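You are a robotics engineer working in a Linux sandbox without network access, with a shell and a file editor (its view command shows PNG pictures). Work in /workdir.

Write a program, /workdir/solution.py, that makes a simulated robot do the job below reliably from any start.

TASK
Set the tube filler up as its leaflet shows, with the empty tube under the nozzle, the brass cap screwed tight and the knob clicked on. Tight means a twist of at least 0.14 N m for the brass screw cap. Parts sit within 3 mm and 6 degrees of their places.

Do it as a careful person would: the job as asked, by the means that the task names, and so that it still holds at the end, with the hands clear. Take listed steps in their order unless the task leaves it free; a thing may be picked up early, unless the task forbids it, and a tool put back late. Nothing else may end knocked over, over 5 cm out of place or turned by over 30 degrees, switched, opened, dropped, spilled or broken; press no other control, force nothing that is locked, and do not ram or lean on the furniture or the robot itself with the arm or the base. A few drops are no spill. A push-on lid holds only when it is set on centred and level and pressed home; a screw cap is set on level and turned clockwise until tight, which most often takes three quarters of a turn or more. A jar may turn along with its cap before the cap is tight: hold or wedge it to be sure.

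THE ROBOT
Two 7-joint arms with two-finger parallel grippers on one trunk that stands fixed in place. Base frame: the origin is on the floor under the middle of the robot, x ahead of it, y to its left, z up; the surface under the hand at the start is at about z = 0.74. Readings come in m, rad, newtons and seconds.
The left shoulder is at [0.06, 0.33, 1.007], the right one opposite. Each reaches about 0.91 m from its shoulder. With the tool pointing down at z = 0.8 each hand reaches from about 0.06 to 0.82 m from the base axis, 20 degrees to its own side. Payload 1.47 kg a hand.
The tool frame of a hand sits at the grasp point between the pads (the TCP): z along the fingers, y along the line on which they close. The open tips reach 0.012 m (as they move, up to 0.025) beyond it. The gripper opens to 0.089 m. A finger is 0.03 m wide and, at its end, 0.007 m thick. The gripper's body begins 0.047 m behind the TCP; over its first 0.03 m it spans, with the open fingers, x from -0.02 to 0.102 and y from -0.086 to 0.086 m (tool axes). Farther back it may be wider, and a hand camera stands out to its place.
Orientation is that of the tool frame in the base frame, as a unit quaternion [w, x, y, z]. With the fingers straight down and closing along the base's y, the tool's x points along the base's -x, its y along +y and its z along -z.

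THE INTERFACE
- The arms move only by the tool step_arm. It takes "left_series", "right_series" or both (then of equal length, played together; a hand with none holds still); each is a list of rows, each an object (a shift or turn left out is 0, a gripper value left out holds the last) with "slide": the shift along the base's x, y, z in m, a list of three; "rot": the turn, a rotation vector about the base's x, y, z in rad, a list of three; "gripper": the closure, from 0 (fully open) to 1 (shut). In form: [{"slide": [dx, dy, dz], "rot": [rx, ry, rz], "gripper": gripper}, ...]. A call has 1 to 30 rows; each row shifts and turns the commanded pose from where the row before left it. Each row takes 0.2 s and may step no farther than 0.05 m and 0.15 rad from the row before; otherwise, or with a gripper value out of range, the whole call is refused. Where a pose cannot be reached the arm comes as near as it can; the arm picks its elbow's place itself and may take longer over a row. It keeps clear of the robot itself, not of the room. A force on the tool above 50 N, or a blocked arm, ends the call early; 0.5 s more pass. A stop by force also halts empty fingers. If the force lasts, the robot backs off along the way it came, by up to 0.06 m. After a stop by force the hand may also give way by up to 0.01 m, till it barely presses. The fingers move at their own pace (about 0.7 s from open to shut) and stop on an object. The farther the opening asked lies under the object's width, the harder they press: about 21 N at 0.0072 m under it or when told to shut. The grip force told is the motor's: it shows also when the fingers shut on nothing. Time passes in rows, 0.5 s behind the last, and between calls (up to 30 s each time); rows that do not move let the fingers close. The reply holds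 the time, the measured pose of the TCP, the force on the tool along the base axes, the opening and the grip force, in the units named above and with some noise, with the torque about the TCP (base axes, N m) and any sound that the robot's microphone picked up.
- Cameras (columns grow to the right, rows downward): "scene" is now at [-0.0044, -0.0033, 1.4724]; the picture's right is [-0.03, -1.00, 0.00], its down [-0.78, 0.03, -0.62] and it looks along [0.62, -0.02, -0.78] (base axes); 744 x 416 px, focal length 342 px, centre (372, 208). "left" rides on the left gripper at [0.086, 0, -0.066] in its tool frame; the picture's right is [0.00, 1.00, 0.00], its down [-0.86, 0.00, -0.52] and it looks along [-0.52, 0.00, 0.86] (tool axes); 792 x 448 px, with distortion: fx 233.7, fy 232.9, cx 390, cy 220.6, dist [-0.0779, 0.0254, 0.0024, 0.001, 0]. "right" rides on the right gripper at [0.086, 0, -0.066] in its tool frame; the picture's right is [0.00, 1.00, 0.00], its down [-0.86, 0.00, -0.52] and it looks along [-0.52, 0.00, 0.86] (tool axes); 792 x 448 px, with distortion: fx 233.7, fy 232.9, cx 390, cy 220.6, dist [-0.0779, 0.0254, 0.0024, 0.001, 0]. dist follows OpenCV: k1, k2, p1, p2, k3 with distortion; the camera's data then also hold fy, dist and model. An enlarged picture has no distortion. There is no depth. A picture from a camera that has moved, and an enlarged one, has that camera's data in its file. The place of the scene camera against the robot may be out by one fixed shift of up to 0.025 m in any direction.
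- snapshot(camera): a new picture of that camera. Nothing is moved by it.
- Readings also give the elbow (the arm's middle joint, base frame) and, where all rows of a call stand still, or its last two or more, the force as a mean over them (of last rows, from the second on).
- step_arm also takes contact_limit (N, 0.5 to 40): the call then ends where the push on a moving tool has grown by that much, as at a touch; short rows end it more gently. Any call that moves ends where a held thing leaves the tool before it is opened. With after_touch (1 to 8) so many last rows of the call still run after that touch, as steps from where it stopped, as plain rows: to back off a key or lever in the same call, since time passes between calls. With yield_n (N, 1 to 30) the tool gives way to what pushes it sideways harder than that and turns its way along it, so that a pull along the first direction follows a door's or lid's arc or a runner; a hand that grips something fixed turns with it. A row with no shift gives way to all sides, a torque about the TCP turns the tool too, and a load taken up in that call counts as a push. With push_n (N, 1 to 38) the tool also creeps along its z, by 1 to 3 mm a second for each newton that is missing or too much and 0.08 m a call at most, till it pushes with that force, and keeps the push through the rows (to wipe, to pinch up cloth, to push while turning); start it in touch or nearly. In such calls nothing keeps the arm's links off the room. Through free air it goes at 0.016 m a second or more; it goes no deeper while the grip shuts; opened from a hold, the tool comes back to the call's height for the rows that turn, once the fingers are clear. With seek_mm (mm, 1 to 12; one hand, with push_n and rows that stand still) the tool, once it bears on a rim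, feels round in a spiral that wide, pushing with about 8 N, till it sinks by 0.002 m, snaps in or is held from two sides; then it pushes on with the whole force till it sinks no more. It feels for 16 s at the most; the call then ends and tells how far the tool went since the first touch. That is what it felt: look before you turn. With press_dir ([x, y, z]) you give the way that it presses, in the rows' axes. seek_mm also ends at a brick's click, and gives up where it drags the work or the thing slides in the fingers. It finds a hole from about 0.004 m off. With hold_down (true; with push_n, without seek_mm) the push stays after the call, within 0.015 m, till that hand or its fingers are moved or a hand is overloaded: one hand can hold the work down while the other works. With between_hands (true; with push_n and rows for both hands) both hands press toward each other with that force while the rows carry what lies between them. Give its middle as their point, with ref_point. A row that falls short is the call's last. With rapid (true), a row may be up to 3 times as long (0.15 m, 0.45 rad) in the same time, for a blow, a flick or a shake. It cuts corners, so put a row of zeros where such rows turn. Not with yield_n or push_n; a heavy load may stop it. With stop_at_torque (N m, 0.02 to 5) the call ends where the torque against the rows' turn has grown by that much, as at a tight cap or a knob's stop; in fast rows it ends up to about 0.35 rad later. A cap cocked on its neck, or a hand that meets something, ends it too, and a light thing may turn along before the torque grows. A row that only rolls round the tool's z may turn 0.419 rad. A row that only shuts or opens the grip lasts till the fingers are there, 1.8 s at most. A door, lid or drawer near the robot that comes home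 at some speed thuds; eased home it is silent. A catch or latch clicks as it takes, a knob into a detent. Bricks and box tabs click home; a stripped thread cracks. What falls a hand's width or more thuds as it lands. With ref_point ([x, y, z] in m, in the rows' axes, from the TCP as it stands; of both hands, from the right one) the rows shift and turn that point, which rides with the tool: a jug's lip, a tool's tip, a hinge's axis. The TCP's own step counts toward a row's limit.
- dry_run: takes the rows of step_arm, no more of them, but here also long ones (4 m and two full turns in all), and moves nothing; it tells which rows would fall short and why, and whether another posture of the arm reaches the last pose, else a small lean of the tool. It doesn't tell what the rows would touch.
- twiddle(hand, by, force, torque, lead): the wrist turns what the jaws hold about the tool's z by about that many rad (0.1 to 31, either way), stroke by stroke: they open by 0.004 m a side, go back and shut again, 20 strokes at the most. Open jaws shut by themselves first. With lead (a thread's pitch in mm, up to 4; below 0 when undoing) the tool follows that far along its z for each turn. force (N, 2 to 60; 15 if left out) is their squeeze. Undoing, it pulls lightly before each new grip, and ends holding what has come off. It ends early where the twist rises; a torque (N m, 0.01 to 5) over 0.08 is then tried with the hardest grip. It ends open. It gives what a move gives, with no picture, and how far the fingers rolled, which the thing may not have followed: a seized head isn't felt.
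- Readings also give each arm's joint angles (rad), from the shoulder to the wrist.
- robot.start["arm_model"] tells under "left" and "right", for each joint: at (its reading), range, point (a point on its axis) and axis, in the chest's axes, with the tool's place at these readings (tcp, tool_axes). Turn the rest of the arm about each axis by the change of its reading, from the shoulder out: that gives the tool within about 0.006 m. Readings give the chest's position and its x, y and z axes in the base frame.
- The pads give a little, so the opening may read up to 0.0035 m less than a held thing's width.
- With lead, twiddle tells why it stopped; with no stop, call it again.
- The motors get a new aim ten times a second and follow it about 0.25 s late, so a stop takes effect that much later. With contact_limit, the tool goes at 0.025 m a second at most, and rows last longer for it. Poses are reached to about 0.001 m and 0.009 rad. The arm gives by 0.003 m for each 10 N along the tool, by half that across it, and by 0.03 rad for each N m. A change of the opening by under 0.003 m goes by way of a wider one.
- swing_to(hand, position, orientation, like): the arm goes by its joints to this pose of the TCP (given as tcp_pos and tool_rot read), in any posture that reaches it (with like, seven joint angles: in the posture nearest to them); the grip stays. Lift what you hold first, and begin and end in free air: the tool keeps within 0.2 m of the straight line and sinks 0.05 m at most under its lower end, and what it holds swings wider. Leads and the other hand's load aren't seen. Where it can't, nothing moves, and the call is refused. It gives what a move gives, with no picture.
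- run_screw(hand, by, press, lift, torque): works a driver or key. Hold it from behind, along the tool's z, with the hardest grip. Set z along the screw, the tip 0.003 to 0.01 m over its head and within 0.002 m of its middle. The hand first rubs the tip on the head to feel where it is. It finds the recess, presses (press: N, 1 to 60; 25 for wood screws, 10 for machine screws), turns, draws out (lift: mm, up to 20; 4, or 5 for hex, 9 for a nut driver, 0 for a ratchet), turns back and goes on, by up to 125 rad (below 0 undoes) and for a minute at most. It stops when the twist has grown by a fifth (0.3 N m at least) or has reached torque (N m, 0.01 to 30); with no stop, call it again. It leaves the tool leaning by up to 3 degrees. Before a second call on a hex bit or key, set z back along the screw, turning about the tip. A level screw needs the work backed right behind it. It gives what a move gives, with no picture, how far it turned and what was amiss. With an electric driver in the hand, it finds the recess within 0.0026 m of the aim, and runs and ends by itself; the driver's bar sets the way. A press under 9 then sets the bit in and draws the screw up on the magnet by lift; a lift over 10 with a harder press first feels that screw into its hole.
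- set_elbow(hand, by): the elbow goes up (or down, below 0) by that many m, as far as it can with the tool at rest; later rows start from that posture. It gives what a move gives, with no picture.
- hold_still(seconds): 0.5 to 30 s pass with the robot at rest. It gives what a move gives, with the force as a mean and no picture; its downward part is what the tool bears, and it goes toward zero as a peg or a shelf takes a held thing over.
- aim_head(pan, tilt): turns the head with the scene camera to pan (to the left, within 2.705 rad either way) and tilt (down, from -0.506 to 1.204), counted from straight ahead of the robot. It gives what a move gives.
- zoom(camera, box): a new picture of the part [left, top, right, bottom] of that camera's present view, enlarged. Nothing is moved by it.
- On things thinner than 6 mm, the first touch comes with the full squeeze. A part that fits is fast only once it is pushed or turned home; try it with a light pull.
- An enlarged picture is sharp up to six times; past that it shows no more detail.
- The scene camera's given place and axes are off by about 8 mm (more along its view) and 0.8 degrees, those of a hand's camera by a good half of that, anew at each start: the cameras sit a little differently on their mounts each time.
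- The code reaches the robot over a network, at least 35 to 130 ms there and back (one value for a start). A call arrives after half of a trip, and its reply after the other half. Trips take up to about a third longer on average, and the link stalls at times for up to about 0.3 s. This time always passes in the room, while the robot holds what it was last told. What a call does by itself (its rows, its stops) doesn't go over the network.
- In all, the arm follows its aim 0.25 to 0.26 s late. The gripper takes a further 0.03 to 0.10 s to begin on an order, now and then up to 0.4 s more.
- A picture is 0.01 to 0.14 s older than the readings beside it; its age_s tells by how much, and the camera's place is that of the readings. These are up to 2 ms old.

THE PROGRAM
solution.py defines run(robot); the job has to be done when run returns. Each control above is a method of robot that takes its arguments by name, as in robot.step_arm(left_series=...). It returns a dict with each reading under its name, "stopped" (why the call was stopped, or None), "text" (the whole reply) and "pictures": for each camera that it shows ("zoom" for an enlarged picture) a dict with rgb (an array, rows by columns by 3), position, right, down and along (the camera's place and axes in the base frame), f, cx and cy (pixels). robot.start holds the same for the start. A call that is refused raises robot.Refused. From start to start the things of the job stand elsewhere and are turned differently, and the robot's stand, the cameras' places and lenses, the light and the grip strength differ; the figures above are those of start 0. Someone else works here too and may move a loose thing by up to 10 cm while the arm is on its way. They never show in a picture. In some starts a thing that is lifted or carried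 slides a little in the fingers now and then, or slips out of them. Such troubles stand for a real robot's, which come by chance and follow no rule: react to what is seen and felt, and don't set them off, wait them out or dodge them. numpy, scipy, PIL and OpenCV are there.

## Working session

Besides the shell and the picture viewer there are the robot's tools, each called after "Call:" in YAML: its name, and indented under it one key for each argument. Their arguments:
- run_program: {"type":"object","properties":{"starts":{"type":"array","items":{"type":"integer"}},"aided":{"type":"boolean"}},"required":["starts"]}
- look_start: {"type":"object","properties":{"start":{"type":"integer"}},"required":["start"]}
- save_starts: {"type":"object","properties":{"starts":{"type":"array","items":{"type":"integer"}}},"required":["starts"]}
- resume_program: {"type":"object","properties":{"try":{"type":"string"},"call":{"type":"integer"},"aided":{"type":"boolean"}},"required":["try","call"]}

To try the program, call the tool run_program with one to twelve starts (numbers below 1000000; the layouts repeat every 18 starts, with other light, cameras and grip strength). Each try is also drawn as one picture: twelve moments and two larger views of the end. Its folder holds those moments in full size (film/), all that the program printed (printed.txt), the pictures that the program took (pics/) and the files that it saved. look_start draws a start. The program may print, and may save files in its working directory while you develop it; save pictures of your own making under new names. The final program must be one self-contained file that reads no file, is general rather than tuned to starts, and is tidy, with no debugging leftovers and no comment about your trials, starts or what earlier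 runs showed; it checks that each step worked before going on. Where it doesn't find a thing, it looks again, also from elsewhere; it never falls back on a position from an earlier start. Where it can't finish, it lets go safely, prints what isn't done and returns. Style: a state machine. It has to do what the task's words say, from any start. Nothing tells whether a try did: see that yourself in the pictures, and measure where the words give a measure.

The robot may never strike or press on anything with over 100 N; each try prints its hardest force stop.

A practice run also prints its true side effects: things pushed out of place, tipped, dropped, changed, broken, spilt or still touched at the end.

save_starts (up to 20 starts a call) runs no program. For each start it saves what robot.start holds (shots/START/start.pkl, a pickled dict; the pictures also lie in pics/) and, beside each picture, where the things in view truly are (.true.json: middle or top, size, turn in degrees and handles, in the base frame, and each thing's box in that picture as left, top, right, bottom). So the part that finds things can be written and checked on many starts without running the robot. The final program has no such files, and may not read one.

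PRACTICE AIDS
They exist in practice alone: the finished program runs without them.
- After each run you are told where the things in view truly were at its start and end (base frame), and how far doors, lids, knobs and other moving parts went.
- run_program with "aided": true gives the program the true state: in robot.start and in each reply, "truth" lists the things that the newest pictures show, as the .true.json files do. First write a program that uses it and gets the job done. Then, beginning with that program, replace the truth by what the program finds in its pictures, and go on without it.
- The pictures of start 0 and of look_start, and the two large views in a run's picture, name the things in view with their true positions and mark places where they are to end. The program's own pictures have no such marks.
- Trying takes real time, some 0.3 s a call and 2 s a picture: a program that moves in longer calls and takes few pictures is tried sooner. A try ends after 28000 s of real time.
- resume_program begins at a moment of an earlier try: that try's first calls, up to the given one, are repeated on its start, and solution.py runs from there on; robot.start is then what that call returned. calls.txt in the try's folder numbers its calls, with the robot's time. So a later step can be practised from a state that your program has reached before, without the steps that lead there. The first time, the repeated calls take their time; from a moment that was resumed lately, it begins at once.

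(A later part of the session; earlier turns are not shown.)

```bash
cd /workdir; cat src/c_motion.py; cat dev/tools.py; cat dev/drops.py
```

```text
# ---------------------------------------------------------------- moving

STEP, TURN_STEP = 0.03, 0.11


class Trouble(Exception):
    """A step did not go as planned."""


class Kinematics:
    """The joints of one arm, to tell which poses it reaches with its elbow up."""

    def __init__(self, model, chest):
        self.at, self.range = np.array(model["at"]), np.array(model["range"])
        self.points = placed(np.array(model["point"]), chest)
        self.axes = unit(model["axis"]) @ chest[1].T
        axes = Rotation.from_matrix(np.array(model["tool_axes"]).T).as_matrix()
        self.tool = compose(chest, (np.array(model["tcp"]), axes))
        self.shoulder = self.points[0]

    def chain(self, q):
        """The tool's pose, and each joint's place and axis."""
        pose, points, axes = (np.zeros(3), np.eye(3)), [], []
        for point, axis, angle in zip(self.points, self.axes, q - self.at):
            R = turn(axis * angle)
            points.append(pose[0] + pose[1] @ point)
            axes.append(pose[1] @ axis)
            pose = compose(pose, (point - R @ point, R))
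        return compose(pose, self.tool), np.array(points), np.array(axes)

    def forearm(self, q):
        """Points along the forearm; none where there are no joint angles."""
        return () if q is None else np.linspace(*self.chain(q)[1][[5, 3]], 5)[:4]

    def solve_near(self, pose, q, free=(0, 1, 2, 3, 4, 5, 6)):
        """Joint angles near q for this tool pose, with the elbow not stretched; or None."""
        if length(pose[0] - WRIST * pose[1][:, 2] - self.shoulder) > 0.74:
            return None
        q, free = q.copy(), list(free)
        for _ in range(30):
            (p, R), points, axes = self.chain(q)
            miss = np.r_[pose[0] - p, 0.3 * rotvec(pose[1] @ R.T)]
            if length(miss) < 2e-4:
                return q if q[3] > 0.6 else None
            J = np.c_[np.cross(axes, p - points), 0.3 * axes][free].T
            step = J.T @ np.linalg.solve(J @ J.T + 2e-4 * np.eye(6), miss)
            q[free] += step * min(1, 0.5 / np.abs(step).max())
        return None

    def solve(self, pose):
        """Joint angles for this tool pose, well within their ranges and not across the chest; or None."""
        out = pose[0] - 0.17 * pose[1][:, 2] - self.shoulder
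        bearing = np.arctan2(out[1], out[0])
        if bearing * np.sign(self.shoulder[1]) < -1.1:
            return None
        q = np.array([self.axes[0, 2] * bearing, 0.3, 0, 1.5, 0, 1.2, 0])
        (_, R), _, axes = self.chain(q)
        x, y, z, w = Rotation.from_matrix(R.T @ pose[1]).as_quat()
        q[6] = np.sign(axes[6] @ R[:, 2]) * wrap(2 * np.arctan2(z, w))
        q = self.solve_near(pose, q, free=(0, 1, 3, 4, 5, 6))
        if q is None:
            return None
        q[[4, 6]] = wrap(q[[4, 6]])
        inside = np.all((q > self.range[:, 0] + 0.25) & (q < self.range[:, 1] - 0.25))
        return q if inside and q[3] > 0.65 and q[5] > 0.25 else None


def line(a, b):
    """A straight path: it gives the tool's pose for t from 0 to 1."""
    return lambda t: between(a, b, t)


def strides(poses, step, turn_step):
    """How many steps it is from each pose to the next."""
    return [1e-9 + max(length(b[0] - a[0]) / step, length(rotvec(b[1] @ a[1].T)) / turn_step)
            for a, b in zip(poses, poses[1:])]


def paces(path, step, turn_step):
    """Into how many even steps a path has to be cut."""
    return int(np.ceil(8 * max(strides([path(t) for t in np.linspace(0, 1, 9)], step, turn_step))))


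def stations(path):
    """Poses along a path, close enough together to check the room on it."""
    return [path(t) for t in np.linspace(0, 1, paces(path, 0.02, 0.2) + 1)]


def through(poses):
    """A path through these poses at an even pace."""
    marks = np.cumsum([0] + strides(poses, STEP, TURN_STEP))

    def path(t):
        at = np.interp(t * marks[-1], marks, np.arange(len(poses)))
        i = min(int(at), len(poses) - 2)
        return between(poses[i], poses[i + 1], at - i)

    return path


class Body:
    """The robot's arms and cameras, with the latest readings."""

    def __init__(self, robot):
        self.robot = robot
        self.readings = robot.start
        chest = np.array(robot.start["chest position"]), np.array(robot.start["chest axes"]).T
        self.arms = {hand: Kinematics(robot.start["arm_model"][hand], chest) for hand in SIDE}
        self.lenses = dict(robot.start["pictures"])
        self.mounts = {camera: np.zeros(6) for camera in self.lenses}
        self.carried = {}
        self.heard = ""
        self.settled = False

    def call(self, name, **arguments):
        try:
            reply = getattr(self.robot, name)(**arguments)
        except self.robot.Refused as reason:
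            raise Trouble(f"{name} was refused: {reason}") from None
        if "left_tcp_pos" in reply:
            self.readings = reply
            self.heard += str(reply.get("heard", ""))
            self.settled = name == "hold_still"
            for hand, part in list(self.carried.items()):
                if not self.grips(hand, part):
                    del self.carried[hand]
                    raise Trouble(f"the {part.name} slipped out of the {hand} hand")
        return reply

    def rest(self):
        if not self.settled:
            self.call("hold_still", seconds=0.5)

    def pose(self, hand):
        w, x, y, z = self.readings[hand + "_tool_rot"]
        return np.array(self.readings[hand + "_tcp_pos"]), Rotation.from_quat([x, y, z, w]).as_matrix()

    def gap(self, hand):
        return self.readings[hand + "_finger_gap"]

    def grips(self, hand, part):
        return -4.5 * MM < self.gap(hand) - part.width < 3 * MM

    def squeezes(self, hand):
        return self.readings[hand + "_grasp_force"] > 2

    def clicked(self):
        return "snap" in self.heard or "click" in self.heard

    def joints(self, hand):
        return np.array(self.readings[hand + "_joint angles"])

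    def weight(self, hand):
        """What the hand bears, in N."""
        return -self.call("hold_still", seconds=3.0)[hand + "_mean force"][2]

    def rows(self, hand, rows, **options):
        """Plays the rows; returns why they were stopped, or None."""
        for i in range(0, len(rows), 30):
            stopped = self.call("step_arm", **{hand + "_series": rows[i:i + 30]}, **options)["stopped"]
            if stopped:
                return stopped
        return None

    def grip(self, hand, gap):
        self.carried.pop(hand, None)
        self.rows(hand, [{"gripper": float(np.clip(1 - gap / FULL_GAP, 0, 1))}])

    def follow(self, hand, path, step=STEP, **options):
        n = paces(path, step, TURN_STEP)
        t = np.r_[0.3, np.arange(1, n + 1) - 0.15, n] / n if n > 2 else np.arange(1, n + 1) / n
        poses = [self.pose(hand)] + [path(s) for s in t]
        return self.rows(hand, [{"slide": (b[0] - a[0]).tolist(), "rot": rotvec(b[1] @ a[1].T).tolist()}
                                for a, b in zip(poses, poses[1:])], **options)

    def glide(self, hand, goal, step=STEP, **options):
        return self.follow(hand, line(self.pose(hand), goal), step, **options)

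    def feel(self, hand, goal, limit):
        """Goes slowly toward the goal; tells whether a touch of this force came first."""
        return "force" in (self.glide(hand, goal, 0.004, contact_limit=limit) or "")

    def miss(self, hand, goal):
        p, R = self.pose(hand)
        return max(length(goal[0] - p), 0.08 * length(rotvec(goal[1] @ R.T)))

    def move(self, hand, goal):
        """Glides through free air to the goal, and makes sure of being there."""
        for _ in range(4):
            if self.miss(hand, goal) < 4 * MM:
                return
            self.expect_free(hand, self.glide(hand, goal))
        raise Trouble(f"the {hand} hand does not reach its aim")

    def travel(self, hand, paths, room):
        """Follows the paths; by feel where they leave little room."""
        caution = {"contact_limit": 4} if room < 0.012 else {}
        for path in paths:
            if self.miss(hand, path(1)) > 2 * MM:
                self.expect_free(hand, self.follow(hand, path, **caution))
                if self.miss(hand, path(1)) > 0.03:
                    raise Trouble(f"the {hand} hand fell short on its way")
                self.move(hand, path(1))

    @staticmethod
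    def expect_free(hand, stopped):
        if stopped and "held thing" not in stopped:
            raise Trouble(f"the {hand} hand was {stopped}")

    def swing(self, hand, goal):
        """Goes to the goal by the joints, which brings the arm into its elbow-up posture."""
        x, y, z, w = Rotation.from_matrix(goal[1]).as_quat()
        self.call("swing_to", hand=hand, position=goal[0].tolist(), orientation=[w, x, y, z],
                  like=self.arms[hand].solve(goal).tolist())
        self.move(hand, goal)

    def aim_head(self, pan, tilt):
        self.call("aim_head", pan=pan, tilt=tilt)
        self.rest()
        self.lenses["scene"] = self.call("snapshot", camera="scene")["pictures"]["scene"]

    def camera_pose(self, camera, picture):
        if camera in SIDE:
            return compose(self.pose(camera), HAND_CAMERA)
        axes = np.array([picture[k] for k in ("right", "down", "along")]).T
        return np.array(picture["position"]), Rotation.from_matrix(axes).as_matrix()

    def framing(self, camera, points, margin):
        """The part of the camera's view that takes in these points, with a margin round them."""
        lens = self.lenses[camera]
        size = np.array(lens["rgb"].shape[1::-1])
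        points = np.vstack([np.asarray(points) + margin * np.array(d) for d in product((-1, 1), (-1, 1), (0,))])
        uv = View(lens, self.camera_pose(camera, lens), self.mounts[camera]).project(points)
        low, high = np.clip(uv.min(0), 0, size), np.clip(uv.max(0), 0, size)
        half = size * max(((high - low) / size).max(), 1 / 6) / 2
        middle = np.clip((low + high) / 2, half, size - half)
        return np.round(np.r_[middle - half, middle + half]).astype(int).tolist()

    def look(self, camera, points, margin=0.0):
        """An enlarged picture of these points."""
        if camera in SIDE:
            self.rest()
        return self.zoom(camera, self.framing(camera, points, margin))

    def zoom(self, camera, box):
        picture = self.call("zoom", camera=camera, box=box)["pictures"]["zoom"]
        blockers = [(fingers(self.gap(camera)) + HAND_BODY, self.pose(camera))] if camera in SIDE else []
        return View(picture, self.camera_pose(camera, picture), self.mounts[camera], blockers)
import sys,pickle,time,json,glob; sys.path.insert(0,'/workdir')
import importlib,types
S=types.ModuleType('S'); sys.modules['S']=S
exec(compile(''.join(open(f).read() for f in sorted(glob.glob('/workdir/src/[a-z]_*.py'))),'/workdir/all.py','exec'),S.__dict__)
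globals().update({k:v for k,v in S.__dict__.items() if not k.startswith('__')})
from PIL import Image
np.set_printoptions(precision=3,suppress=True,linewidth=200)
def truth(s):
    T={}
    for c in ['scene','left','right']:
        for t in json.load(open(f'/workdir/shots/{s%18}/pics/000_{c}.true.json'))['things']: T[t['name']]=np.array(t['centre'])
    T['empty tube']=T['empty paint tube']; T['base']=T['yoke']-[0.05,0.178,0]; T['rack']=T['empty tube']-[0,0.032,0]
    return T
def paint(img,view,thing,pose,col=(0,255,0),n=64,blockers=()):
    p,t,seen=outline(view,thing,pose,n,blockers)
    for u in np.round(view.project(p[seen])).astype(int): img[u[1],u[0]]=col
    return img

import glob, os
BY={t.name:t for t in [BASE,RACK,BATTENS,*PARTS]}
def load(path,mount=None):
    """A saved view; with mount, remounted from the nominal camera pose."""
    d=pickle.load(open(path,'rb'))
    bl=[(fingers(d['gap'])+HAND_BODY,d['tool'])] if d['tool'] is not None else []
    v=View(d,d['pose'] if mount is None else compose(d['tool'],HAND_CAMERA),np.zeros(6) if mount is None else mount,bl)
    v.d=d; v.where={BY[k]:p for k,p in d['where'].items()}; v.name=os.path.basename(path)[:-4]
    return v
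def state_at(run,call):
    fs=sorted(glob.glob(f'{run}/state_*.pkl')); f=[x for x in fs if int(os.path.basename(x)[6:10])<=call][-1]
    return pickle.load(open(f,'rb'))
def ps(p): return 'None' if p is None else f"{np.round(p[0]*1000,1)} tilt {np.degrees(tilt_of(p)):.1f} az {np.degrees(np.arctan2(p[1][1,2],p[1][0,2]) if np.sin(tilt_of(p))>.1 else yaw_of(p[1])):.0f}"
def draw(v,items,blockers=(),label=''):
    img=v.rgb.copy()
    for th,pose in items:
        p,t,seen=outline(v,th,pose,64,blockers)
        for u in np.round(v.project(p[seen])).astype(int): img[u[1],u[0]]=(0,255,0)
    cv2.putText(img,label or getattr(v,'name',''),(5,15),0,.5,(255,255,0)); return img
def sheet(imgs,cols,path='/tmp/m.png',scale=1):
    imgs=[cv2.resize(cv2.resize(i,(792,448)),None,fx=scale,fy=scale,interpolation=cv2.INTER_AREA) for i in imgs]
    while len(imgs)%cols: imgs.append(imgs[0]*0)
    cv2.imwrite(path,np.vstack([np.hstack(imgs[i:i+cols]) for i in range(0,len(imgs),cols)])[...,::-1])
MOUNTS=pickle.load(open('/workdir/dev/mounts.pkl','rb'))
def loadc(path):
    run=os.path.dirname(path); cam=pickle.load(open(path,'rb'))['camera']
    return load(path,MOUNTS[run][cam]) if run in MOUNTS and cam in SIDE else load(path)
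def job_at(path):
    """A Job restored from a state file (no robot)."""
    st=pickle.load(open(path,'rb')); n=int(os.path.dirname(path).split('start')[1])
    class R: start=pickle.load(open(f'/workdir/shots/{n%18}/start.pkl','rb'))
    j=Job(R); j.room.where={BY[k]:p for k,p in st['where'].items()}; j.room.clutter=st['clutter'].astype(float); j.body.mounts=st['mounts']
    j.fitted=[BY[k] for k in st['fitted']]; j.part=BY.get(st['part']); j.goal=st['goal']; j.grasp=st['grasp'] and Grasp(**st['grasp']); j.body.readings=dict(R.start)
    return j
def put_hand(j,hand,tool,gap):
    x,y,z,w=Rotation.from_matrix(tool[1]).as_quat(); r=j.body.readings
    r[hand+'_tcp_pos']=tool[0]; r[hand+'_tool_rot']=[w,x,y,z]; r[hand+'_finger_gap']=gap; r[hand+'_joint angles']=j.body.arms[hand].solve(tool)
def topdown(j,tools=(),shift=None,half=.16,px=448):
    r=j.room; c=j.part.middle(r.where[j.part]); img=np.full((px,792,3),255,np.uint8); k=px/2/half
    def dots(P,col=None):
        for p in P[np.argsort(P[:,2])]:
            h=np.clip((p[2]-TABLE_Z)/.06,0,1); cv2.circle(img,(int(396-(p[1]-c[1])*k),int(px/2-(p[0]-c[0])*k)),2,col or (int(200-200*h),)*2+(int(200-50*h),),-1)
    dots(r.cloud(j.part)); dots(placed(j.part.skin,r.where[j.part]),(0,170,0))
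    if shift is not None: dots(placed(j.part.skin[::4],r.where[j.part])+shift,(120,230,120))
    for t,gap in tools: dots(placed(np.vstack([b.skin() for b in fingers(gap)[0::4]+fingers(gap)[1::4]])[::3],t),(230,0,0))
    return img


# ================= development only: drops each part once, to practise the recovery
DROPPED=set(); SEED=[2]; DROP_PARTS=PARTS; TILTED=0.25
_carry=Job.carry
def carry(self):
    part,body,g=self.part,self.body,self.grasp
    if part in DROPPED or part not in DROP_PARTS: return _carry(self)
    DROPPED.add(part); rng=np.random.default_rng([PARTS.index(part),SEED[0],int(abs(body.robot.start['left_tcp_pos'][0])*1e4),int(abs(body.robot.start['right_tcp_pos'][1])*1e4)])
    here=compose(body.pose(g.hand),g.held); seat=self.room.seat(part); opened={'gripper':float(np.clip(1-(part.width+.012)/FULL_GAP,0,1))}
    if rng.random()>TILTED:
        fitting=self.room.fitting(g.hand,part,g.held)
        if not fitting: return _carry(self)
        over=shifted(fitting[1],UP*(part.entry-part.seat+HOVER)); paths,_=self.room.way(g.hand,compose(over,invert(g.held)),(part,g.held))
        poses=[body.pose(g.hand)]
        for p in paths:
            n=paces(p,STEP,TURN_STEP); poses+=[p(t) for t in np.arange(1,n+1)/n]
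        k=int(rng.integers(0,max(len(poses)-1,1))); poses=poses[:k+4]
        rows=[{"slide":(b[0]-a[0]).tolist(),"rot":rotvec(b[1]@a[1].T).tolist()} for a,b in zip(poses,poses[1:])]
        rows[min(k,len(rows)-1)].update(opened); log('   DROP',part.name,ps(compose(poses[k],g.held)),k)
        body.rows(g.hand,rows); body.call('hold_still',seconds=1.0); return _carry(self)
    for k in range(60):
        tilt=rng.uniform(0.3,1.0); a=rng.uniform(0,2*np.pi); R=turn([tilt*np.cos(a),tilt*np.sin(a),0])@here[1]
        t=rng.uniform(0.1,1.0); xy=(here[0]+(seat[0]-here[0])*t+rng.normal(0,.02,3))*(1,1,0)
        pose=shifted(part.resting(R,TABLE_Z+rng.uniform(.04,.1)+k*.003),xy); tool=compose(pose,invert(g.held))
        q=body.arms[g.hand].solve(tool)
        if q is not None and posture_cost(q)<1 and self.room.leeway(g.hand,tool,self.room.cloud(),(part,g.held))>.02: break
    else: return _carry(self)
    self.go(g.hand,tool); log('   DROP',part.name,ps(pose))
    body.rows(g.hand,[opened])
    body.call('hold_still',seconds=1.0)
carry.__name__='carry'; Job.carry=carry
```

```bash
cd /workdir; cat src/b_vision.py; cat dev/trace.py; cat dev/e10.py
```

```text
# ---------------------------------------------------------------- seeing

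def disc(size):
    return cv2.getStructuringElement(cv2.MORPH_ELLIPSE, (size, size))


class View:
    """An enlarged picture with its camera's pose. mount corrects that pose (shift and turn)."""

    def __init__(self, picture, pose, mount, blockers=()):
        self.rgb = picture["rgb"]
        self.f = picture["f"]
        self.centre = np.array([picture["cx"], picture["cy"]]) - 0.5
        self.given = pose
        self.blockers = list(blockers)
        self.cache = {}
        self.remount(mount)

    def remount(self, mount):
        self.eye, self.R = compose(self.given, (mount[:3], turn(mount[3:])))

    def project(self, points):
        v = (points - self.eye) @ self.R
        return v[..., :2] / np.maximum(v[..., 2:], 1e-3) * self.f + self.centre

    def on_plane(self, uv, z):
        rays = np.c_[(uv - self.centre) / self.f, np.ones(len(uv))] @ self.R.T
        return self.eye + rays * (z - self.eye[2]) / np.minimum(rays[:, 2:], -1e-3)

    def pixel_size(self, point):
        return max(float((point - self.eye) @ self.R[:, 2]), 0.02) / self.f

    def shows(self, uv):
        h, w = self.rgb.shape[:2]
        return np.all((uv > 3) & (uv < (w - 4, h - 4)), axis=-1)

    def blocked(self, points, blockers=()):
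        """Which points are out of the picture, or behind the hand or these (solids, pose)."""
        out = ~self.shows(self.project(points))
        for solids, pose in self.blockers + list(blockers):
            if not out.all():
                out[~out] = hidden(points[~out], self.eye, solids, pose, 0.7 * MM)
        return out

    def normals(self, points, tangents):
        uv = self.project(points)
        t = unit(self.project(points + tangents * 1e-4) - uv)
        return uv, np.stack([-t[..., 1], t[..., 0]], -1)

    @staticmethod
    def sample(image, uv):
        uv = uv.astype(np.float32)
        return cv2.remap(image, uv[..., 0], uv[..., 1], cv2.INTER_LINEAR)

    def gradient(self):
        if "gradient" not in self.cache:
            image = cv2.GaussianBlur(np.log(self.rgb.astype(np.float32) + 40), (0, 0), 1.0)
            self.cache["gradient"] = [cv2.Sobel(image, cv2.CV_32F, d, 1 - d, ksize=1, scale=1.25) for d in (1, 0)]
        return self.cache["gradient"]

    def grain(self, blur):
        """For each pixel, the direction of the edge nearby as (cos, sin) of twice its angle."""
        if blur not in self.cache:
            gx, gy = self.gradient()
            xx, yy, xy = ((a * b).mean(-1) for a, b in ((gx, gx), (gy, gy), (gx, gy)))
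            floor = 0.03 ** 2 + 4 * float(np.percentile(xx + yy, 30))
            tensor = np.dstack([xx - yy, 2 * xy]) / (xx + yy + floor)[..., None]
            self.cache[blur] = cv2.GaussianBlur(tensor.astype(np.float32), (0, 0), blur)
        return self.cache[blur]

    def colour(self, name):
        """For each pixel, how well it fits the named colour (0 to 1)."""
        if name not in self.cache:
            r, g, b = np.moveaxis(cv2.GaussianBlur(self.rgb.astype(np.float32) + 6, (0, 0), 1.0), -1, 0)
            light = (r + g + b) / np.percentile(r + g + b, 80)
            warm, ruddy, green = np.log(r / b), np.log(r * b / g ** 2), np.log(g ** 2 / (r * b))
            grey = ramp(warm, 0.45, 0.25) * ramp(warm, -0.7, -0.5) * ramp(green, 0.35, 0.2)
            maps = {"red": ramp(warm, 0.2, 0.4) * ramp(ruddy, 0.2, 0.4),
                    "brass": ramp(warm, 0.5, 0.8) * ramp(green, 0.1, 0.3),
                    "wood": ramp(warm, 0.2, 0.35) * ramp(ruddy, 0.3, 0.15) * ramp(green, 0.5, 0.3),
                    "black": ramp(light, 0.72, 0.55) * grey,
                    "pale": ramp(light, 0.25, 0.4) * np.maximum(grey, 0.6 * ramp(warm, -0.5, -0.3)),
                    "bench": np.maximum(ramp(light, 0.45, 0.55) * grey, ramp(green, 0.2, 0.3) * ramp(warm, 0.1, 0))}
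            self.cache.update({k: v.astype(np.float32) for k, v in maps.items()})
        return self.cache[name]

    def near_edges(self, pixels):
        """For each pixel, whether there is an edge within so many pixels."""
        if "calm" not in self.cache:
            calm = np.linalg.norm(self.grain(1.0), axis=-1) < 0.25
            self.cache["calm"] = cv2.distanceTransform(calm.astype(np.uint8), cv2.DIST_L2, 3)
        return (self.cache["calm"] < pixels).astype(np.float32)

    def changed_since(self, earlier):
        """For each pixel, whether it looks different in an earlier picture of the same framing."""
        if "changed" not in self.cache:
            now, then = (cv2.GaussianBlur(np.log(v.rgb.astype(np.float32) + 40), (0, 0), 1.5) for v in (self, earlier))
            differs = np.abs(now - then - np.median(now - then, axis=(0, 1))).max(-1) > 0.08
            self.cache["changed"] = cv2.dilate(differs.astype(np.uint8), disc(7))
        return self.cache["changed"]

    def covered_by(self, things):
        """For each pixel, whether it lies on or next to one of these (thing, pose)."""
        mask = np.zeros(self.rgb.shape[:2], np.uint8)
        for thing, pose in things:
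            cv2.fillConvexPoly(mask, cv2.convexHull(self.project(placed(thing.skin, pose)).astype(np.int32)), 1)
        return cv2.dilate(mask, disc(15))

    def nearest_edges(self, uv, normal, reach):
        """For each point, the edge across its normal that lies near and is clear; and its weight."""
        s = np.arange(-np.ceil(reach) - 1, np.ceil(reach) + 1.1, 0.5)
        gx, gy = (self.sample(g, uv[:, None] + normal[:, None] * s[:, None]) for g in self.gradient())
        g = np.sqrt(((gx * normal[:, :1, None] + gy * normal[:, 1:, None]) ** 2).mean(-1))
        peak = (g[:, 1:-1] >= g[:, :-2]) & (g[:, 1:-1] > g[:, 2:])
        k = (peak * np.minimum(g[:, 1:-1], 0.25) * np.exp(-1.5 * (s[1:-1] / reach) ** 2)).argmax(1) + 1
        i = np.arange(len(k))
        a, b, c = g[i, k - 1], g[i, k], g[i, k + 1]
        offset = s[k] + 0.25 * np.clip((a - c) / np.minimum(a - 2 * b + c, -1e-9), -1, 1)
        return uv + normal * offset[:, None], ramp(b, 0.02, 0.12) * peak[i, k - 1]


def outline(view, thing, pose, n, blockers=()):
    """The thing's edge points and tangents, and which of them the view shows."""
    points, tangents, seen = edges(thing.solids, pose, view.eye, n)
    seen &= ~hidden(points, view.eye, thing.solids, pose, -0.15 * MM)
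    seen[seen] = ~view.blocked(points[seen], blockers)
    return points, tangents, seen


def fit(scene, x, spread, reaches):
    """Adjusts x until the outlines lie on the pictures' edges.

    scene(x) lists (view, thing, pose, blockers); spread is how far each x may be off;
    reaches are the search widths in pixels, one for each round."""
    x, spread = np.array(x, float), np.array(spread, float)
    first = x.copy()
    for reach in reaches:
        matches = []
        for view, thing, pose, blockers in scene(x):
            points, tangents, seen = outline(view, thing, pose, 48, blockers)
            uv, normal = view.normals(points[seen], tangents[seen])
            matches.append((seen, normal, *(view.nearest_edges(uv, normal, reach) if len(uv) else (uv, uv[:, 0]))))

        def misses(y):
            return np.concatenate([
                ((view.project(edges(thing.solids, pose, view.eye, 48)[0][seen]) - target) * normal).sum(1)
                for (view, thing, pose, _), (seen, normal, target, _) in zip(scene(y), matches)])

        miss = misses(x)
        slope = np.stack([(misses(x + 1e-3 * spread * e) - miss) / 1e-3 for e in np.eye(len(x))], 1)
        clear = np.concatenate([m[3] for m in matches])
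        step = np.zeros(len(x))
        for _ in range(6):
            w = 0.2 * clear / (1 + ((miss + slope @ step) / (0.45 * reach)) ** 2) ** 2
            step = -np.linalg.solve(slope.T @ (slope * w[:, None]) + np.eye(len(x)),
                                    slope.T @ (w * miss) + (x - first) / spread)
        x = x + step * spread
    return x


def agreement(view, points, tangents, shifts, blur):
    """For each shift and each edge point, how well (-1 to 1) the picture shows that edge."""
    normal = view.normals(points, tangents)[1]
    wanted = np.c_[normal[:, 0] ** 2 - normal[:, 1] ** 2, 2 * normal[:, 0] * normal[:, 1]]
    return (view.sample(view.grain(blur), view.project(points + shifts[:, None])) * wanted).sum(-1)


def scores(view, thing, pose, shifts, grid, blockers=()):
    """How well (0 to 1) the picture fits the thing at pose, shifted by each of shifts (grid apart)."""
    points, tangents, facing = edges(thing.solids, pose, view.eye, 32)
    facing &= ~hidden(points, view.eye, thing.solids, pose, -0.15 * MM)
    seen = np.flatnonzero(facing)[~view.blocked(points[facing], blockers)]
    core = placed(thing.core, pose)
    core = core[~view.blocked(core, blockers)]
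    if len(seen) < 12 or len(core) < 1:
        return np.zeros(len(shifts))
    blur = float(np.clip(round(0.7 * grid / view.pixel_size(pose[0])) / 2, 0.5, 8))
    edge = agreement(view, points[seen], tangents[seen], shifts, blur).mean(1)
    tint = view.sample(view.colour(thing.colour), view.project(core + shifts[:, None])).mean(1)
    if length(thing.middle(pose) - view.eye) < 0.145:
        tint = np.maximum(tint, 0.7)  # a thing this near upsets the camera's exposure
    return edge * tint * ramp(len(seen) / facing.sum(), 0.05, 0.45)


def score(view, thing, pose, blockers=()):
    return float(scores(view, thing, pose, np.zeros((1, 3)), 0, blockers)[0])


def evidence(view, thing, pose, blockers=()):
    """The edges that are there less those that are not: tells apart poses of the same silhouette."""
    points, tangents, seen = outline(view, thing, pose, 48, blockers)
    if not seen.any():
        return 0.0
    return float((agreement(view, points[seen], tangents[seen], np.zeros((1, 3)), 0.5) - 0.3).sum())


def thread_shows(view, pose, blockers=()):
    """How strongly the ridges of the barrel's thread show at its top end."""
    low, high, pitch = THREAD_RIDGES
    z = np.linspace(low, high, 60)
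    eye = placed(view.eye, invert(pose))
    a = np.arctan2(eye[1], eye[0]) + np.linspace(-0.7, 0.7, 15)
    points = placed(BARREL.radius * np.c_[np.cos(a), np.sin(a), 0 * a][:, None] + UP * z[:, None], pose)
    points = points[~view.blocked(points[:, 30], blockers)]
    if np.hypot(eye[0], eye[1]) < 2 * BARREL.radius or len(points) < 3:
        return 0.0
    shade = view.sample(np.log(view.rgb.mean(-1, dtype=np.float32) + 40), view.project(points)).mean(0)
    ripple = (shade - np.polyval(np.polyfit(z, shade, 2), z)) * np.hanning(len(z))
    return float(abs(np.mean(ripple * np.exp(2j * np.pi * z / pitch))))


def bore_shows(view, pose, blockers=()):
    """How clearly the socket's top face shows the bore (above 0) or none (below 0); 0 where it is out of sight."""
    a = np.arange(0, 2 * np.pi, np.pi / 18)
    radii = BORE_RADIUS + np.array([-4, -3, -2, -1, 1, 1.7, 2.4]) * MM
    points = placed(np.c_[np.cos(a), np.sin(a), 0 * a][:, None] * radii[:, None] + UP * SOCKET.height, pose)
    points = points[~view.blocked(points[:, 0], blockers) & ~view.blocked(points[:, -1], blockers)]
    if len(points) < 14 or unit(view.eye - points.mean((0, 1))) @ pose[1][:, 2] < 0.15:
        return 0.0
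    shade = view.sample(cv2.GaussianBlur(np.log(view.rgb.mean(-1, dtype=np.float32) + 20), (0, 0), 1.0),
                        view.project(points))
    return float(np.log(np.abs(shade[:, :4] - shade[:, 4:].mean(1, keepdims=True)).mean() / 0.085 + 0.05))


def right_way_round(view, part, pose, blockers=()):
    """For a part whose ends have the same outline: above 0 if the picture shows it this way round, below 0 if
    the other way round; 1 is a clear sign."""
    sign, scale = {SOCKET: (bore_shows, 1), BARREL: (thread_shows, 0.004),
                   CAP: (lambda v, p, b: evidence(v, CAP, p, b), 10)}.get(part, (lambda *_: 0, 1))
    return float(np.clip((sign(view, pose, blockers) - sign(view, part.upended(pose), blockers)) / scale, -2, 2))


def lattice(x_range, y_range, grid):
    x, y = np.meshgrid(*(np.arange(a, b + 1e-9, grid) for a, b in (x_range, y_range)))
    return np.c_[x.ravel(), y.ravel(), np.zeros(x.size)]


def around(point, by):
    return (point[0] - by, point[0] + by), (point[1] - by, point[1] + by)


def settle(views, thing, pose, spread, span, blockers=(), axes=np.eye(3)):
    """The pose nearby that fits the views best. spread: for the shifts along and the turns about the axes."""
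    free = np.flatnonzero(spread)
    pivot = thing.middle(pose)

    def moved(x):
        d = np.zeros(6)
        d[free] = x
        return shifted(turned(pose, axes @ d[3:], pivot), axes @ d[:3])

    wide = max(span / views[0].pixel_size(pivot), 3)
    reaches = np.r_[np.geomspace(wide, 2, 3 + int(np.log2(wide))), 1.5]
    return moved(fit(lambda x: [(view, thing, moved(x), blockers) for view in views], np.zeros(len(free)),
                     np.array(spread)[free], reaches))


def search(view, thing, stances, area, keep=3, grid=3 * MM, blockers=()):
    """The best (score, pose) for the thing anywhere in area; stances are poses at x = y = 0."""
    cells = lattice(*area, grid)
    middles = cells + thing.middle(stances[0])
    busy = view.near_edges(1.2 * thing.radius / view.pixel_size(middles.mean(0)))
    cells = cells[np.concatenate([view.sample(busy, view.project(some[:, None]))[:, 0] > 0.5
                                  for some in np.array_split(middles, len(cells) // 30000 + 1)])]
    if not len(cells):
        return []
    tile = 0.15 * length(view.eye - middles.mean(0))
    hits = []
    for stance in stances:
        core = placed(thing.core[:6], stance)
        tint = np.concatenate([view.sample(view.colour(thing.colour), view.project(core + some[:, None])).mean(1)
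                               for some in np.array_split(cells, len(cells) // 30000 + 1)])
        likely = cells[tint > 0.35]
        tiles = np.floor((likely[:, :2] - cells[:, :2].min(0)) / tile) @ (1, 1000)
        for t in np.unique(tiles):
            group = likely[tiles == t]
            middle = group.mean(0)
            s = scores(view, thing, shifted(stance, middle), group - middle, grid)
            for _ in range(2):
                best = group[s.argmax()]
                hits.append((s.max(), shifted(stance, best)))
                s[np.linalg.norm(group - best, axis=1) < 0.02] = -1
    found, tried = [], []
    for rough, pose in sorted(hits, key=lambda h: -h[0]):
        if len(tried) >= 2 * keep + 2 or rough < 0.08:
            break
        if all(length(pose[0] - p) > 0.008 or length(pose[1][:, 2] - R[:, 2]) > 0.4 for p, R in tried):
            tried.append(pose)
            fine = lattice(*around((0, 0), grid), grid / 4)
            pose = shifted(pose, fine[scores(view, thing, pose, fine, grid / 4, blockers).argmax()])
            turns = not thing.round or abs(pose[1][2, 2]) < 0.99
            pose = settle([view], thing, pose, [2 * MM, 2 * MM, 0, 0, 0, 0.1 * turns], (1 + 2 * turns) * MM, blockers)
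            found.append((score(view, thing, pose, blockers), pose))
    return sorted(found, key=lambda h: -h[0])[:keep]


def clutter(view, where, least=0):
    """Points on whatever stands on the bench besides the known things, taken to be low at its rim.

    What covers fewer pixels than least is left out."""
    unknown = 1 - view.covered_by(where.items())
    taken = (np.linalg.norm(view.grain(0.5), axis=-1) > 0.45) | (view.colour("bench") < 0.1)
    taken = cv2.morphologyEx(taken.astype(np.uint8) * unknown, cv2.MORPH_CLOSE, disc(23)) * unknown
    _, blob, stats, _ = cv2.connectedComponentsWithStats(cv2.morphologyEx(taken, cv2.MORPH_OPEN, disc(15)))
    taken = (blob > 0) & (stats[blob, cv2.CC_STAT_AREA] > least)
    step = 0.012
    points = np.stack(np.mgrid[0.3:1.1:step, -MAPPED_WIDTH:MAPPED_WIDTH:step, TABLE_Z:TABLE_Z + 0.26:step], -1)
    uv = np.clip(np.round(view.project(points)).astype(int), 0, np.array(taken.shape[::-1]) - 1)
    solid = np.logical_and.accumulate(taken[uv[..., 1], uv[..., 0]], axis=2)
    inward = ndimage.distance_transform_edt(solid[..., 0]) * step
    solid &= solid[..., 2:3] & (points[..., 2] - TABLE_Z < 0.05 + 1.6 * inward[..., None])
    return points[solid & ~ndimage.binary_erosion(solid, border_value=1)]


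# ================= development tracing (not part of the final program)
import pickle, time, traceback, functools
LOG=open('log.txt','w'); np.set_printoptions(precision=2,suppress=True,linewidth=220)
JOB=[None]; VIEWS=[]; STATE=['']; NC=[0]
def log(*a): print(*a,file=LOG,flush=True)
def ps(p): return 'None' if p is None else f"{p[0]*1000} tilt {np.degrees(tilt_of(p)):.1f} az {np.degrees(np.arctan2(p[1][1,2],p[1][0,2]) if np.sin(tilt_of(p))>.1 else yaw_of(p[1])):.0f}"
_call=Body.call
def call(self,name,**k):
    NC[0]+=1
    try: return _call(self,name,**k)
    finally:
        r=self.readings
        if name not in('zoom','snapshot'):
            hs=[h for h in SIDE if h+'_series' in k or k.get('hand')==h]
            extra=[l[:90] for l in r['text'].split('\n') if not l.startswith(('left','right','chest','head ','clock'))]
            opts={a:b for a,b in k.items() if a in('contact_limit','push_n','seek_mm','by')}
            for h in hs: log(f"      #{NC[0]} {r['clock']} {name} {h[0]} n{len(k.get(h+'_series',[]))}",opts or '',np.array(r[h+'_tcp_pos'])*1000,'F',r[h+'_ft_force'],'gap',r[h+'_finger_gap'],r[h+'_grasp_force'],'q',np.round(self.joints(h)[2:],1),extra or '')
            if name=='twiddle': log('   twiddle keys',[(a,r[a]) for a in r if not a.startswith(('left','right','chest','head ','text','pictures'))])
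Body.call=call
class Rec: pass
_zoom=Body.zoom
def zoom(self,camera,box):
    v=_zoom(self,camera,box); j=JOB[0]; r=Rec(); r.v,r.items,r.cam=v,[],camera
    r.name=f"v{len(VIEWS):03d}_{STATE[0]}_{j.part.name.split()[-1] if j.part else ''}"; v.rec=r
    r.d=dict(rgb=v.rgb,f=v.f,cx=v.centre[0]+.5,cy=v.centre[1]+.5,camera=camera,call=NC[0],tool=self.pose(camera) if camera in SIDE else None,gap=self.gap(camera) if camera in SIDE else None,where={t.name:p for t,p in j.room.where.items()})
    r.where=dict(j.room.where); VIEWS.append(r); return v
Body.zoom=zoom
def flush():
    for r in VIEWS:
        if r.v is None: continue
        v=r.v; img=v.rgb.copy(); where=r.where if r.cam in SIDE else JOB[0].room.where
        for th,pose in r.items or list(where.items()):
            p,t,seen=outline(v,th,pose,48,[(o.solids,q) for o,q in where.items() if o is not th])
            for u in np.round(v.project(p[seen])).astype(int): img[u[1],u[0]]=(0,255,0)
        cv2.putText(img,r.name,(5,15),0,.5,(255,255,0)); cv2.imwrite(r.name+'.jpg',img[...,::-1],[1,92])
        pickle.dump(dict(r.d,pose=(v.eye,v.R),items=[(t.name,p) for t,p in r.items]),open(r.name+'.pkl','wb')); r.v=r.d=None
def dump(j):
    N=lambda t: t and t.name
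    return dict(where={t.name:p for t,p in j.room.where.items()},clutter=j.room.clutter.astype(np.float32),mounts=j.body.mounts,cal=j.calibrated,fitted=[t.name for t in j.fitted],upset=[t.name for t in j.upset],
        first={t.name:p for t,p in j.earlier_places.items()},box=j.bench_box,tight=j.cap_tight,part=N(j.part),grasp=j.grasp and dict(j.grasp.__dict__),goal=j.goal,carried={h:p.name for h,p in j.body.carried.items()})
def traced(name,after=None):
    f=getattr(Job,name)
    @functools.wraps(f)
    def g(self,*a,**k):
        JOB[0]=self
        if not after:
            flush(); STATE[0]=name; log(f"== {name} {self.part and self.part.name} #{NC[0]} t={self.body.readings['clock']} cpu={time.process_time():.0f}")
            pickle.dump(dump(self),open(f'state_{NC[0]:04d}_{name}.pkl','wb'))
        try: r=f(self,*a,**k)
        except Trouble as t:
            if not after: log('!! TROUBLE',t)
            raise
        if after: after(self,r,*a)
        return r
    setattr(Job,name,g)
for n in 'find_base calibrate choose survey examine look_for study plan_grasp make_room push_free take carry insert press_on release accept put_aside tighten recover give_up finish'.split(): traced(n)
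sc=lambda j,v,p,t=None: round(score(v,t or j.part,p,j.room.blockers(t or j.part)),2)
def a_rec(j,r,views,bel):
    for v in views: v.rec.items.append((j.part,r or bel))
    log('   recognise',[v.rec.name[:4] for v in views],r and [sc(j,v,r) for v in views],ps(r),'believed',ps(bel))
traced('recognise',a_rec)
def a_conf(j,r,v,bel):
    v.rec.items.append((j.part,r or bel)); log('   confirm',v.rec.name[:4],r and sc(j,v,r),ps(r),'believed',ps(bel))
traced('confirm',a_conf)
def a_sight(j,r):
    v=VIEWS[-1].v; p=compose(j.body.pose(j.grasp.hand),j.grasp.held); v.rec.items+=[(j.part,p)]+[(t,shifted(j.room.where[t],r)) for t in [BASE]+j.fitted]
    log('   sight',v.rec.name[:4],sc(j,v,p),'held',j.grasp.held[0]*1000,'slid',(j.grasp.held[0]-j.grasp.taken[0])*1000,'pose',ps(p),'stack',r*1000)
traced('sight',a_sight)
traced('lower',lambda j,r: log('   lower',r,'height %.1f'%(j.height()*1000),(compose(j.body.pose(j.grasp.hand),j.grasp.held)[0]-j.goal[0])[:2]*1000))
traced('locate',lambda j,r,v,things: things and log('   locate',v.rec.name[:4],{t.name.split()[-1]:(j.room.where[t][0]*1000).round().tolist()+[round(score(v,t,j.room.where[t]),2)] if t in j.room.where else None for t in things}))
traced('matches',lambda j,r,v,*a: log('   matches',v.rec.name[:4],[(ps(p),sc(j,v,p)) for p in r[:4]]))
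traced('changes',lambda j,r,v,*a: log('   changes',[(p*1000).round() for p in r[:5]]))
traced('calibrate_hand',lambda j,r,h: log('   calibrated',h,ps(r),j.body.mounts[h]*1000))
def a_in(j,r,p):
    if STATE[0]=='release':
        v=VIEWS[-1].v; v.rec.items.append((j.part,p)); log('   placed',v.rec.name[:4],r,sc(j,v,p),(p[0]-j.room.seat(j.part)[0])*1000,'tilt %.1f'%np.degrees(tilt_of(p)))
traced('in_place',a_in)
def a_reach(j,r,part,g,*a):
    v=VIEWS[-1].v
    if v: v.rec.items.append((part,j.room.where[part]))
    log('   reached',part.name,g.hand,'kind',g.kind,'lean %.2f'%angle_between(g.tool[1][:,2],-UP),'yaw %.2f'%yaw_of(g.tool[1]@DOWN),'merit %.1f'%g.merit,ps(j.room.where[part]),v and sc(j,v,j.room.where[part],part),'held',g.held[0]*1000)
traced('reach_round',a_reach)
def run(robot):
    j=Job(robot); JOB[0]=j
    try: j.run()
    except Exception: log(traceback.format_exc()); print(traceback.format_exc()[-600:])
    flush(); log('END',j.body.readings['clock'],time.process_time(),{t.name:ps(p) for t,p in j.room.where.items() if t is CAP},dict(setbacks=sum(j.setbacks.values())))
_pp=Room.plan_push
def plan_push(self,part,tried):
    r=_pp(self,part,tried); log('   push',r and (r.hand,r.first[0]*1000,r.last[0]*1000,r.shift*1000,r.first[1][:,2],round(r.merit,1))); return r
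Room.plan_push=plan_push

def run(robot):
    import pickle,glob
    n=int(open('/workdir/dev/resume.txt').read().split()[0]); f=open('/workdir/dev/resume.txt').read().split()[1]
    st0=pickle.load(open(f'/workdir/shots/{n%18}/start.pkl','rb')); st=pickle.load(open(f,'rb')); BY={t.name:t for t in [BASE,RACK,BATTENS,*PARTS]}
    class R:
        start=dict(st0,**{k:v for k,v in robot.start.items() if k!='pictures'}); Refused=robot.Refused
        def __getattr__(s,n): return getattr(robot,n)
    j=Job(R()); JOB[0]=j; j.room.where={BY[k]:p for k,p in st['where'].items()}; j.room.clutter=st['clutter'].astype(float); j.body.mounts=st['mounts']; j.calibrated=st['cal']
    j.fitted=[BY[k] for k in st['fitted']]; j.upset={BY[k] for k in st['upset']}; j.part=BY.get(st['part']); j.bench_box=st['box']; j.earlier_places={BY[k]:p for k,p in st['first'].items()}; j.cap_tight=st['tight']
    j.body.call('hold_still',seconds=.5); j.body.lenses['scene']=j.body.call('snapshot',camera='scene')['pictures']['scene']
    fs=sorted(glob.glob(f.rsplit('/',1)[0]+'/v*.pkl')); call=int(f.rsplit('/',1)[1][6:10])
    ds=[(a,pickle.load(open(a,'rb'))) for a,b in zip(fs,fs[1:]) if 'survey' in a and 'examine' in b]; d=[d for a,d in ds if d['call']<=call][-1]; j.earlier_view=View(d,d['pose'],np.zeros(6))
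    target=j.part
    def start(): return j.recover
    def choose(c=j.choose): return None if target in j.fitted else c()
    j.find_base,j.choose=start,choose
    try: j.run()
    except Exception: log(traceback.format_exc()); print(traceback.format_exc()[-600:])
    flush(); log('END',j.body.readings['clock'],time.process_time())
```

```bash
cd /workdir; ls runs | tail -30; grep -v '^      #' runs/030_start61/log.txt | cut -c1-220 | head -120
```

```text
025_start34
026_start35
026_start36
026_start37
026_start38
026_start39
026_start40
027_start41
027_start42
027_start43
027_start44
027_start45
027_start46
028_start45
029_start47
029_start48
029_start49
029_start50
029_start51
029_start52
029_start53
029_start54
029_start55
029_start56
030_start57
030_start58
030_start59
030_start60
030_start61
030_start62
== find_base None #0 t=0.0 cpu=0
   locate v000 {'rack': [490.0, 181.0, 740.0, 0.8], 'socket': [414.0, 127.0, 740.0, 0.91], 'tube': [491.0, 213.0, 744.0, 0.33], 'yoke': [584.0, 187.0, 752.0, 0.85], 'nozzle': [621.0, 39.0, 740.0, 0.78], 'barrel': [533.0,
== calibrate None #6 t=7.3 cpu=11
   calibrated left [533.99   0.15 740.  ] tilt 0.0 az -180 [-2.96 -0.2  -4.88 -0.57  1.4  -4.82]
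   calibrated right [534.01   0.22 740.  ] tilt 0.0 az 180 [ 2.69 -3.93 10.49 -2.89  5.26  1.35]
   locate v007 {'rack': [493.0, 170.0, 740.0, 0.8], 'socket': [417.0, 115.0, 740.0, 0.91], 'tube': [493.0, 202.0, 744.0, 0.32], 'yoke': [586.0, 176.0, 752.0, 0.85], 'nozzle': [623.0, 28.0, 740.0, 0.79], 'barrel': [536.0,
== choose None #34 t=89.4 cpu=34
== survey tube socket #34 t=89.4 cpu=34
== examine tube socket #35 t=89.4 cpu=34
   confirm v009 0.86 [413.19 113.71 740.  ] tilt 0.0 az 0 believed [416.63 115.35 740.  ] tilt 0.0 az 0
== take tube socket #41 t=111.8 cpu=35
   reached tube socket right kind () lean 0.00 yaw -0.79 merit 14.6 [413.35 113.72 739.75] tilt 0.0 az 0 0.73 held [ 0.   0.  42.7]
   DROP tube socket [517.03  17.12 888.49] tilt 0.9 az -0 9
== recover tube socket #50 t=128.0 cpu=36
== choose tube socket #53 t=137.9 cpu=36
== survey tube socket #53 t=137.9 cpu=36
== look_for tube socket #54 t=137.9 cpu=36
   changes [array([636., -45.,   0.]), array([397., 111.,   0.])]
   matches v012 [('[633.29 -29.92 756.  ] tilt 90.0 az -62', 0.66), ('[638.96 -66.51 756.  ] tilt 90.0 az 90', 0.57), ('[649.65 -69.15 756.  ] tilt 90.0 az 110', 0.53)]
== study tube socket #55 t=137.9 cpu=38
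   recognise ['v013', 'v014'] [0.69, 0.83] [638.6  -29.36 756.  ] tilt 90.0 az -64 believed [633.29 -29.92 756.  ] tilt 90.0 az -62
== plan_grasp tube socket #67 t=163.8 cpu=39
== take tube socket #67 t=163.8 cpu=85
   reached tube socket right kind ('right', np.float64(-1.57), np.float64(0.012), np.float64(0.006), -0.008, 0) lean 0.00 yaw -1.12 merit 9.2 [638.74 -29.44 755.61] tilt 90.0 az -64 0.86 held [ 4.   0.  18.7]
== carry tube socket #79 t=212.1 cpu=85
== put_aside tube socket #79 t=212.1 cpu=85
!! TROUBLE the tube socket slipped out of the right hand
== recover tube socket #81 t=216.1 cpu=86
== choose tube socket #86 t=230.3 cpu=86
== survey tube socket #86 t=230.3 cpu=86
== look_for tube socket #87 t=230.3 cpu=86
   changes [array([679., -54.,   0.]), array([398., 111.,   0.])]
   matches v017 [('[686.   -35.71 756.  ] tilt 90.0 az -102', 0.6), ('[676.29 -77.1  756.  ] tilt 90.0 az 76', 0.52), ('[678.6  -34.64 756.  ] tilt 90.0 az -91', 0.49)]
== study tube socket #88 t=230.3 cpu=88
   recognise ['v018', 'v019'] [0.86, 0.66] [683.1  -75.36 756.  ] tilt 90.0 az 79 believed [686.   -35.71 756.  ] tilt 90.0 az -102
== plan_grasp tube socket #100 t=255.3 cpu=90
== take tube socket #100 t=255.3 cpu=154
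!! TROUBLE something is in the way at the tube socket
== recover tube socket #109 t=315.9 cpu=154
== choose tube socket #114 t=329.3 cpu=154
== survey tube socket #114 t=329.3 cpu=154
== study tube socket #115 t=329.3 cpu=154
   recognise ['v021', 'v022'] [0.72, 0.74] [683.59 -75.   756.  ] tilt 90.0 az 79 believed [683.1  -75.36 756.  ] tilt 90.0 az 79
== plan_grasp tube socket #124 t=351.8 cpu=155
== take tube socket #124 t=351.8 cpu=219
!! TROUBLE something is in the way at the tube socket
== recover tube socket #132 t=407.2 cpu=219
== choose tube socket #136 t=419.1 cpu=219
== survey tube socket #136 t=419.1 cpu=219
== study tube socket #137 t=419.1 cpu=219
   recognise ['v024', 'v025'] [0.8, 0.74] [683.73 -75.22 756.  ] tilt 90.0 az 79 believed [683.59 -75.   756.  ] tilt 90.0 az 79
== plan_grasp tube socket #146 t=441.6 cpu=219
== take tube socket #146 t=441.6 cpu=279
!! TROUBLE something is in the way at the tube socket
== recover tube socket #153 t=488.1 cpu=280
== choose tube socket #157 t=501.1 cpu=280
== survey tube socket #157 t=501.1 cpu=280
== study tube socket #158 t=501.1 cpu=280
   recognise ['v027', 'v028'] [0.85, 0.71] [683.37 -75.41 756.  ] tilt 90.0 az 79 believed [683.73 -75.22 756.  ] tilt 90.0 az 79
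== plan_grasp tube socket #168 t=524.5 cpu=280
== take tube socket #168 t=524.5 cpu=336
!! TROUBLE something is in the way at the tube socket
== recover tube socket #177 t=581.8 cpu=336
== choose tube socket #181 t=595.0 cpu=336
== survey tube socket #181 t=595.0 cpu=336
== study tube socket #182 t=595.0 cpu=336
   recognise ['v030', 'v031'] [0.8, 0.69] [683.77 -75.4  756.  ] tilt 90.0 az 79 believed [683.37 -75.41 756.  ] tilt 90.0 az 79
== plan_grasp tube socket #192 t=618.1 cpu=337
== take tube socket #192 t=618.1 cpu=394
!! TROUBLE something is in the way at the tube socket
== recover tube socket #200 t=674.1 cpu=395
== choose tube socket #206 t=687.7 cpu=395
== survey tube socket #206 t=687.7 cpu=395
== study tube socket #207 t=687.7 cpu=395
   recognise ['v033', 'v034'] [0.82, 0.7] [683.72 -75.51 756.  ] tilt 90.0 az 79 believed [683.77 -75.4  756.  ] tilt 90.0 az 79
== plan_grasp tube socket #218 t=711.4 cpu=395
== take tube socket #218 t=711.4 cpu=419
!! TROUBLE something is in the way at the tube socket
== recover tube socket #224 t=746.0 cpu=419
== choose tube socket #228 t=758.1 cpu=419
== survey tube socket #228 t=758.1 cpu=419
== study tube socket #229 t=758.1 cpu=419
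   recognise ['v036', 'v037'] [0.81, 0.71] [683.84 -75.35 756.  ] tilt 90.0 az 79 believed [683.72 -75.51 756.  ] tilt 90.0 az 79
== plan_grasp tube socket #239 t=781.5 cpu=420
== take tube socket #239 t=781.5 cpu=426
   reached tube socket right kind ('right', np.float64(-2.02), np.float64(0.029), np.float64(0.006), 0.008, 0) lean 0.52 yaw 1.51 merit 3.1 [683.58 -75.05 755.71] tilt 90.0 az 79 0.85 held [34.11 -0.    6.09]
== carry tube socket #251 t=812.9 cpu=426
== put_aside tube socket #251 t=812.9 cpu=426
!! TROUBLE the tube socket slipped out of the right hand
== recover tube socket #253 t=818.3 cpu=426
== choose tube socket #257 t=828.5 cpu=427
== survey tube socket #257 t=828.5 cpu=427
== look_for tube socket #258 t=828.5 cpu=427
   changes [array([783.,  54.,   0.]), array([1012.,   64.,    0.]), array([ 300., -130.,    0.]), array([900., 268.,   0.]), array([398., 111.,   0.])]
   matches v040 [('[ 292.05 -114.48  756.  ] tilt 90.0 az -46', 0.84), ('[ 321.71 -144.87  756.  ] tilt 90.0 az 135', 0.75), ('[ 288.23 -119.53  756.  ] tilt 90.0 az -33', 0.54), ('[1054.02   32.02  782.  ] tilt 180.0 az
== study tube socket #259 t=828.5 cpu=429
   recognise ['v041', 'v042'] [0.73, 0.93] [ 322.76 -150.64  756.  ] tilt 90.0 az 134 believed [ 292.05 -114.48  756.  ] tilt 90.0 az -46
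== plan_grasp tube socket #268 t=849.2 cpu=430
== take tube socket #268 t=849.2 cpu=432
!! TROUBLE the tube socket is not between the fingers
== recover tube socket #276 t=869.1 cpu=433
== choose tube socket #279 t=878.2 cpu=433
== survey tube socket #279 t=878.2 cpu=433
== study tube socket #280 t=878.2 cpu=433
   recognise ['v045', 'v046'] None None believed [ 322.76 -150.64  756.  ] tilt 90.0 az 134
== look_for tube socket #289 t=896.5 cpu=436
   changes [array([784.,  53.,   0.]), array([1012.,   70.,    0.]), array([900., 266.,   0.]), array([398., 111.,   0.]), array([752.,  37.,   0.])]
   matches v047 [('[1053.92   31.68  782.  ] tilt 180.0 az 180', 0.31), ('[1037.32   22.17  756.  ] tilt 90.0 az 46', 0.27)]
== study tube socket #293 t=907.8 cpu=438
== look_for tube socket #293 t=907.8 cpu=438
== study tube socket #293 t=907.8 cpu=438
   recognise ['v048', 'v049'] None None believed [783.54  53.   740.  ] tilt 0.0 az 0
== look_for tube socket #303 t=932.0 cpu=449
== study tube socket #303 t=932.0 cpu=449
== look_for tube socket #303 t=932.0 cpu=449
== study tube socket #303 t=932.0 cpu=449
   recognise ['v050', 'v051'] None None believed [899.94 266.32 740.  ] tilt 0.0 az 0
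== look_for tube socket #314 t=960.8 cpu=455
   matches v052 []
   matches v053 []
```

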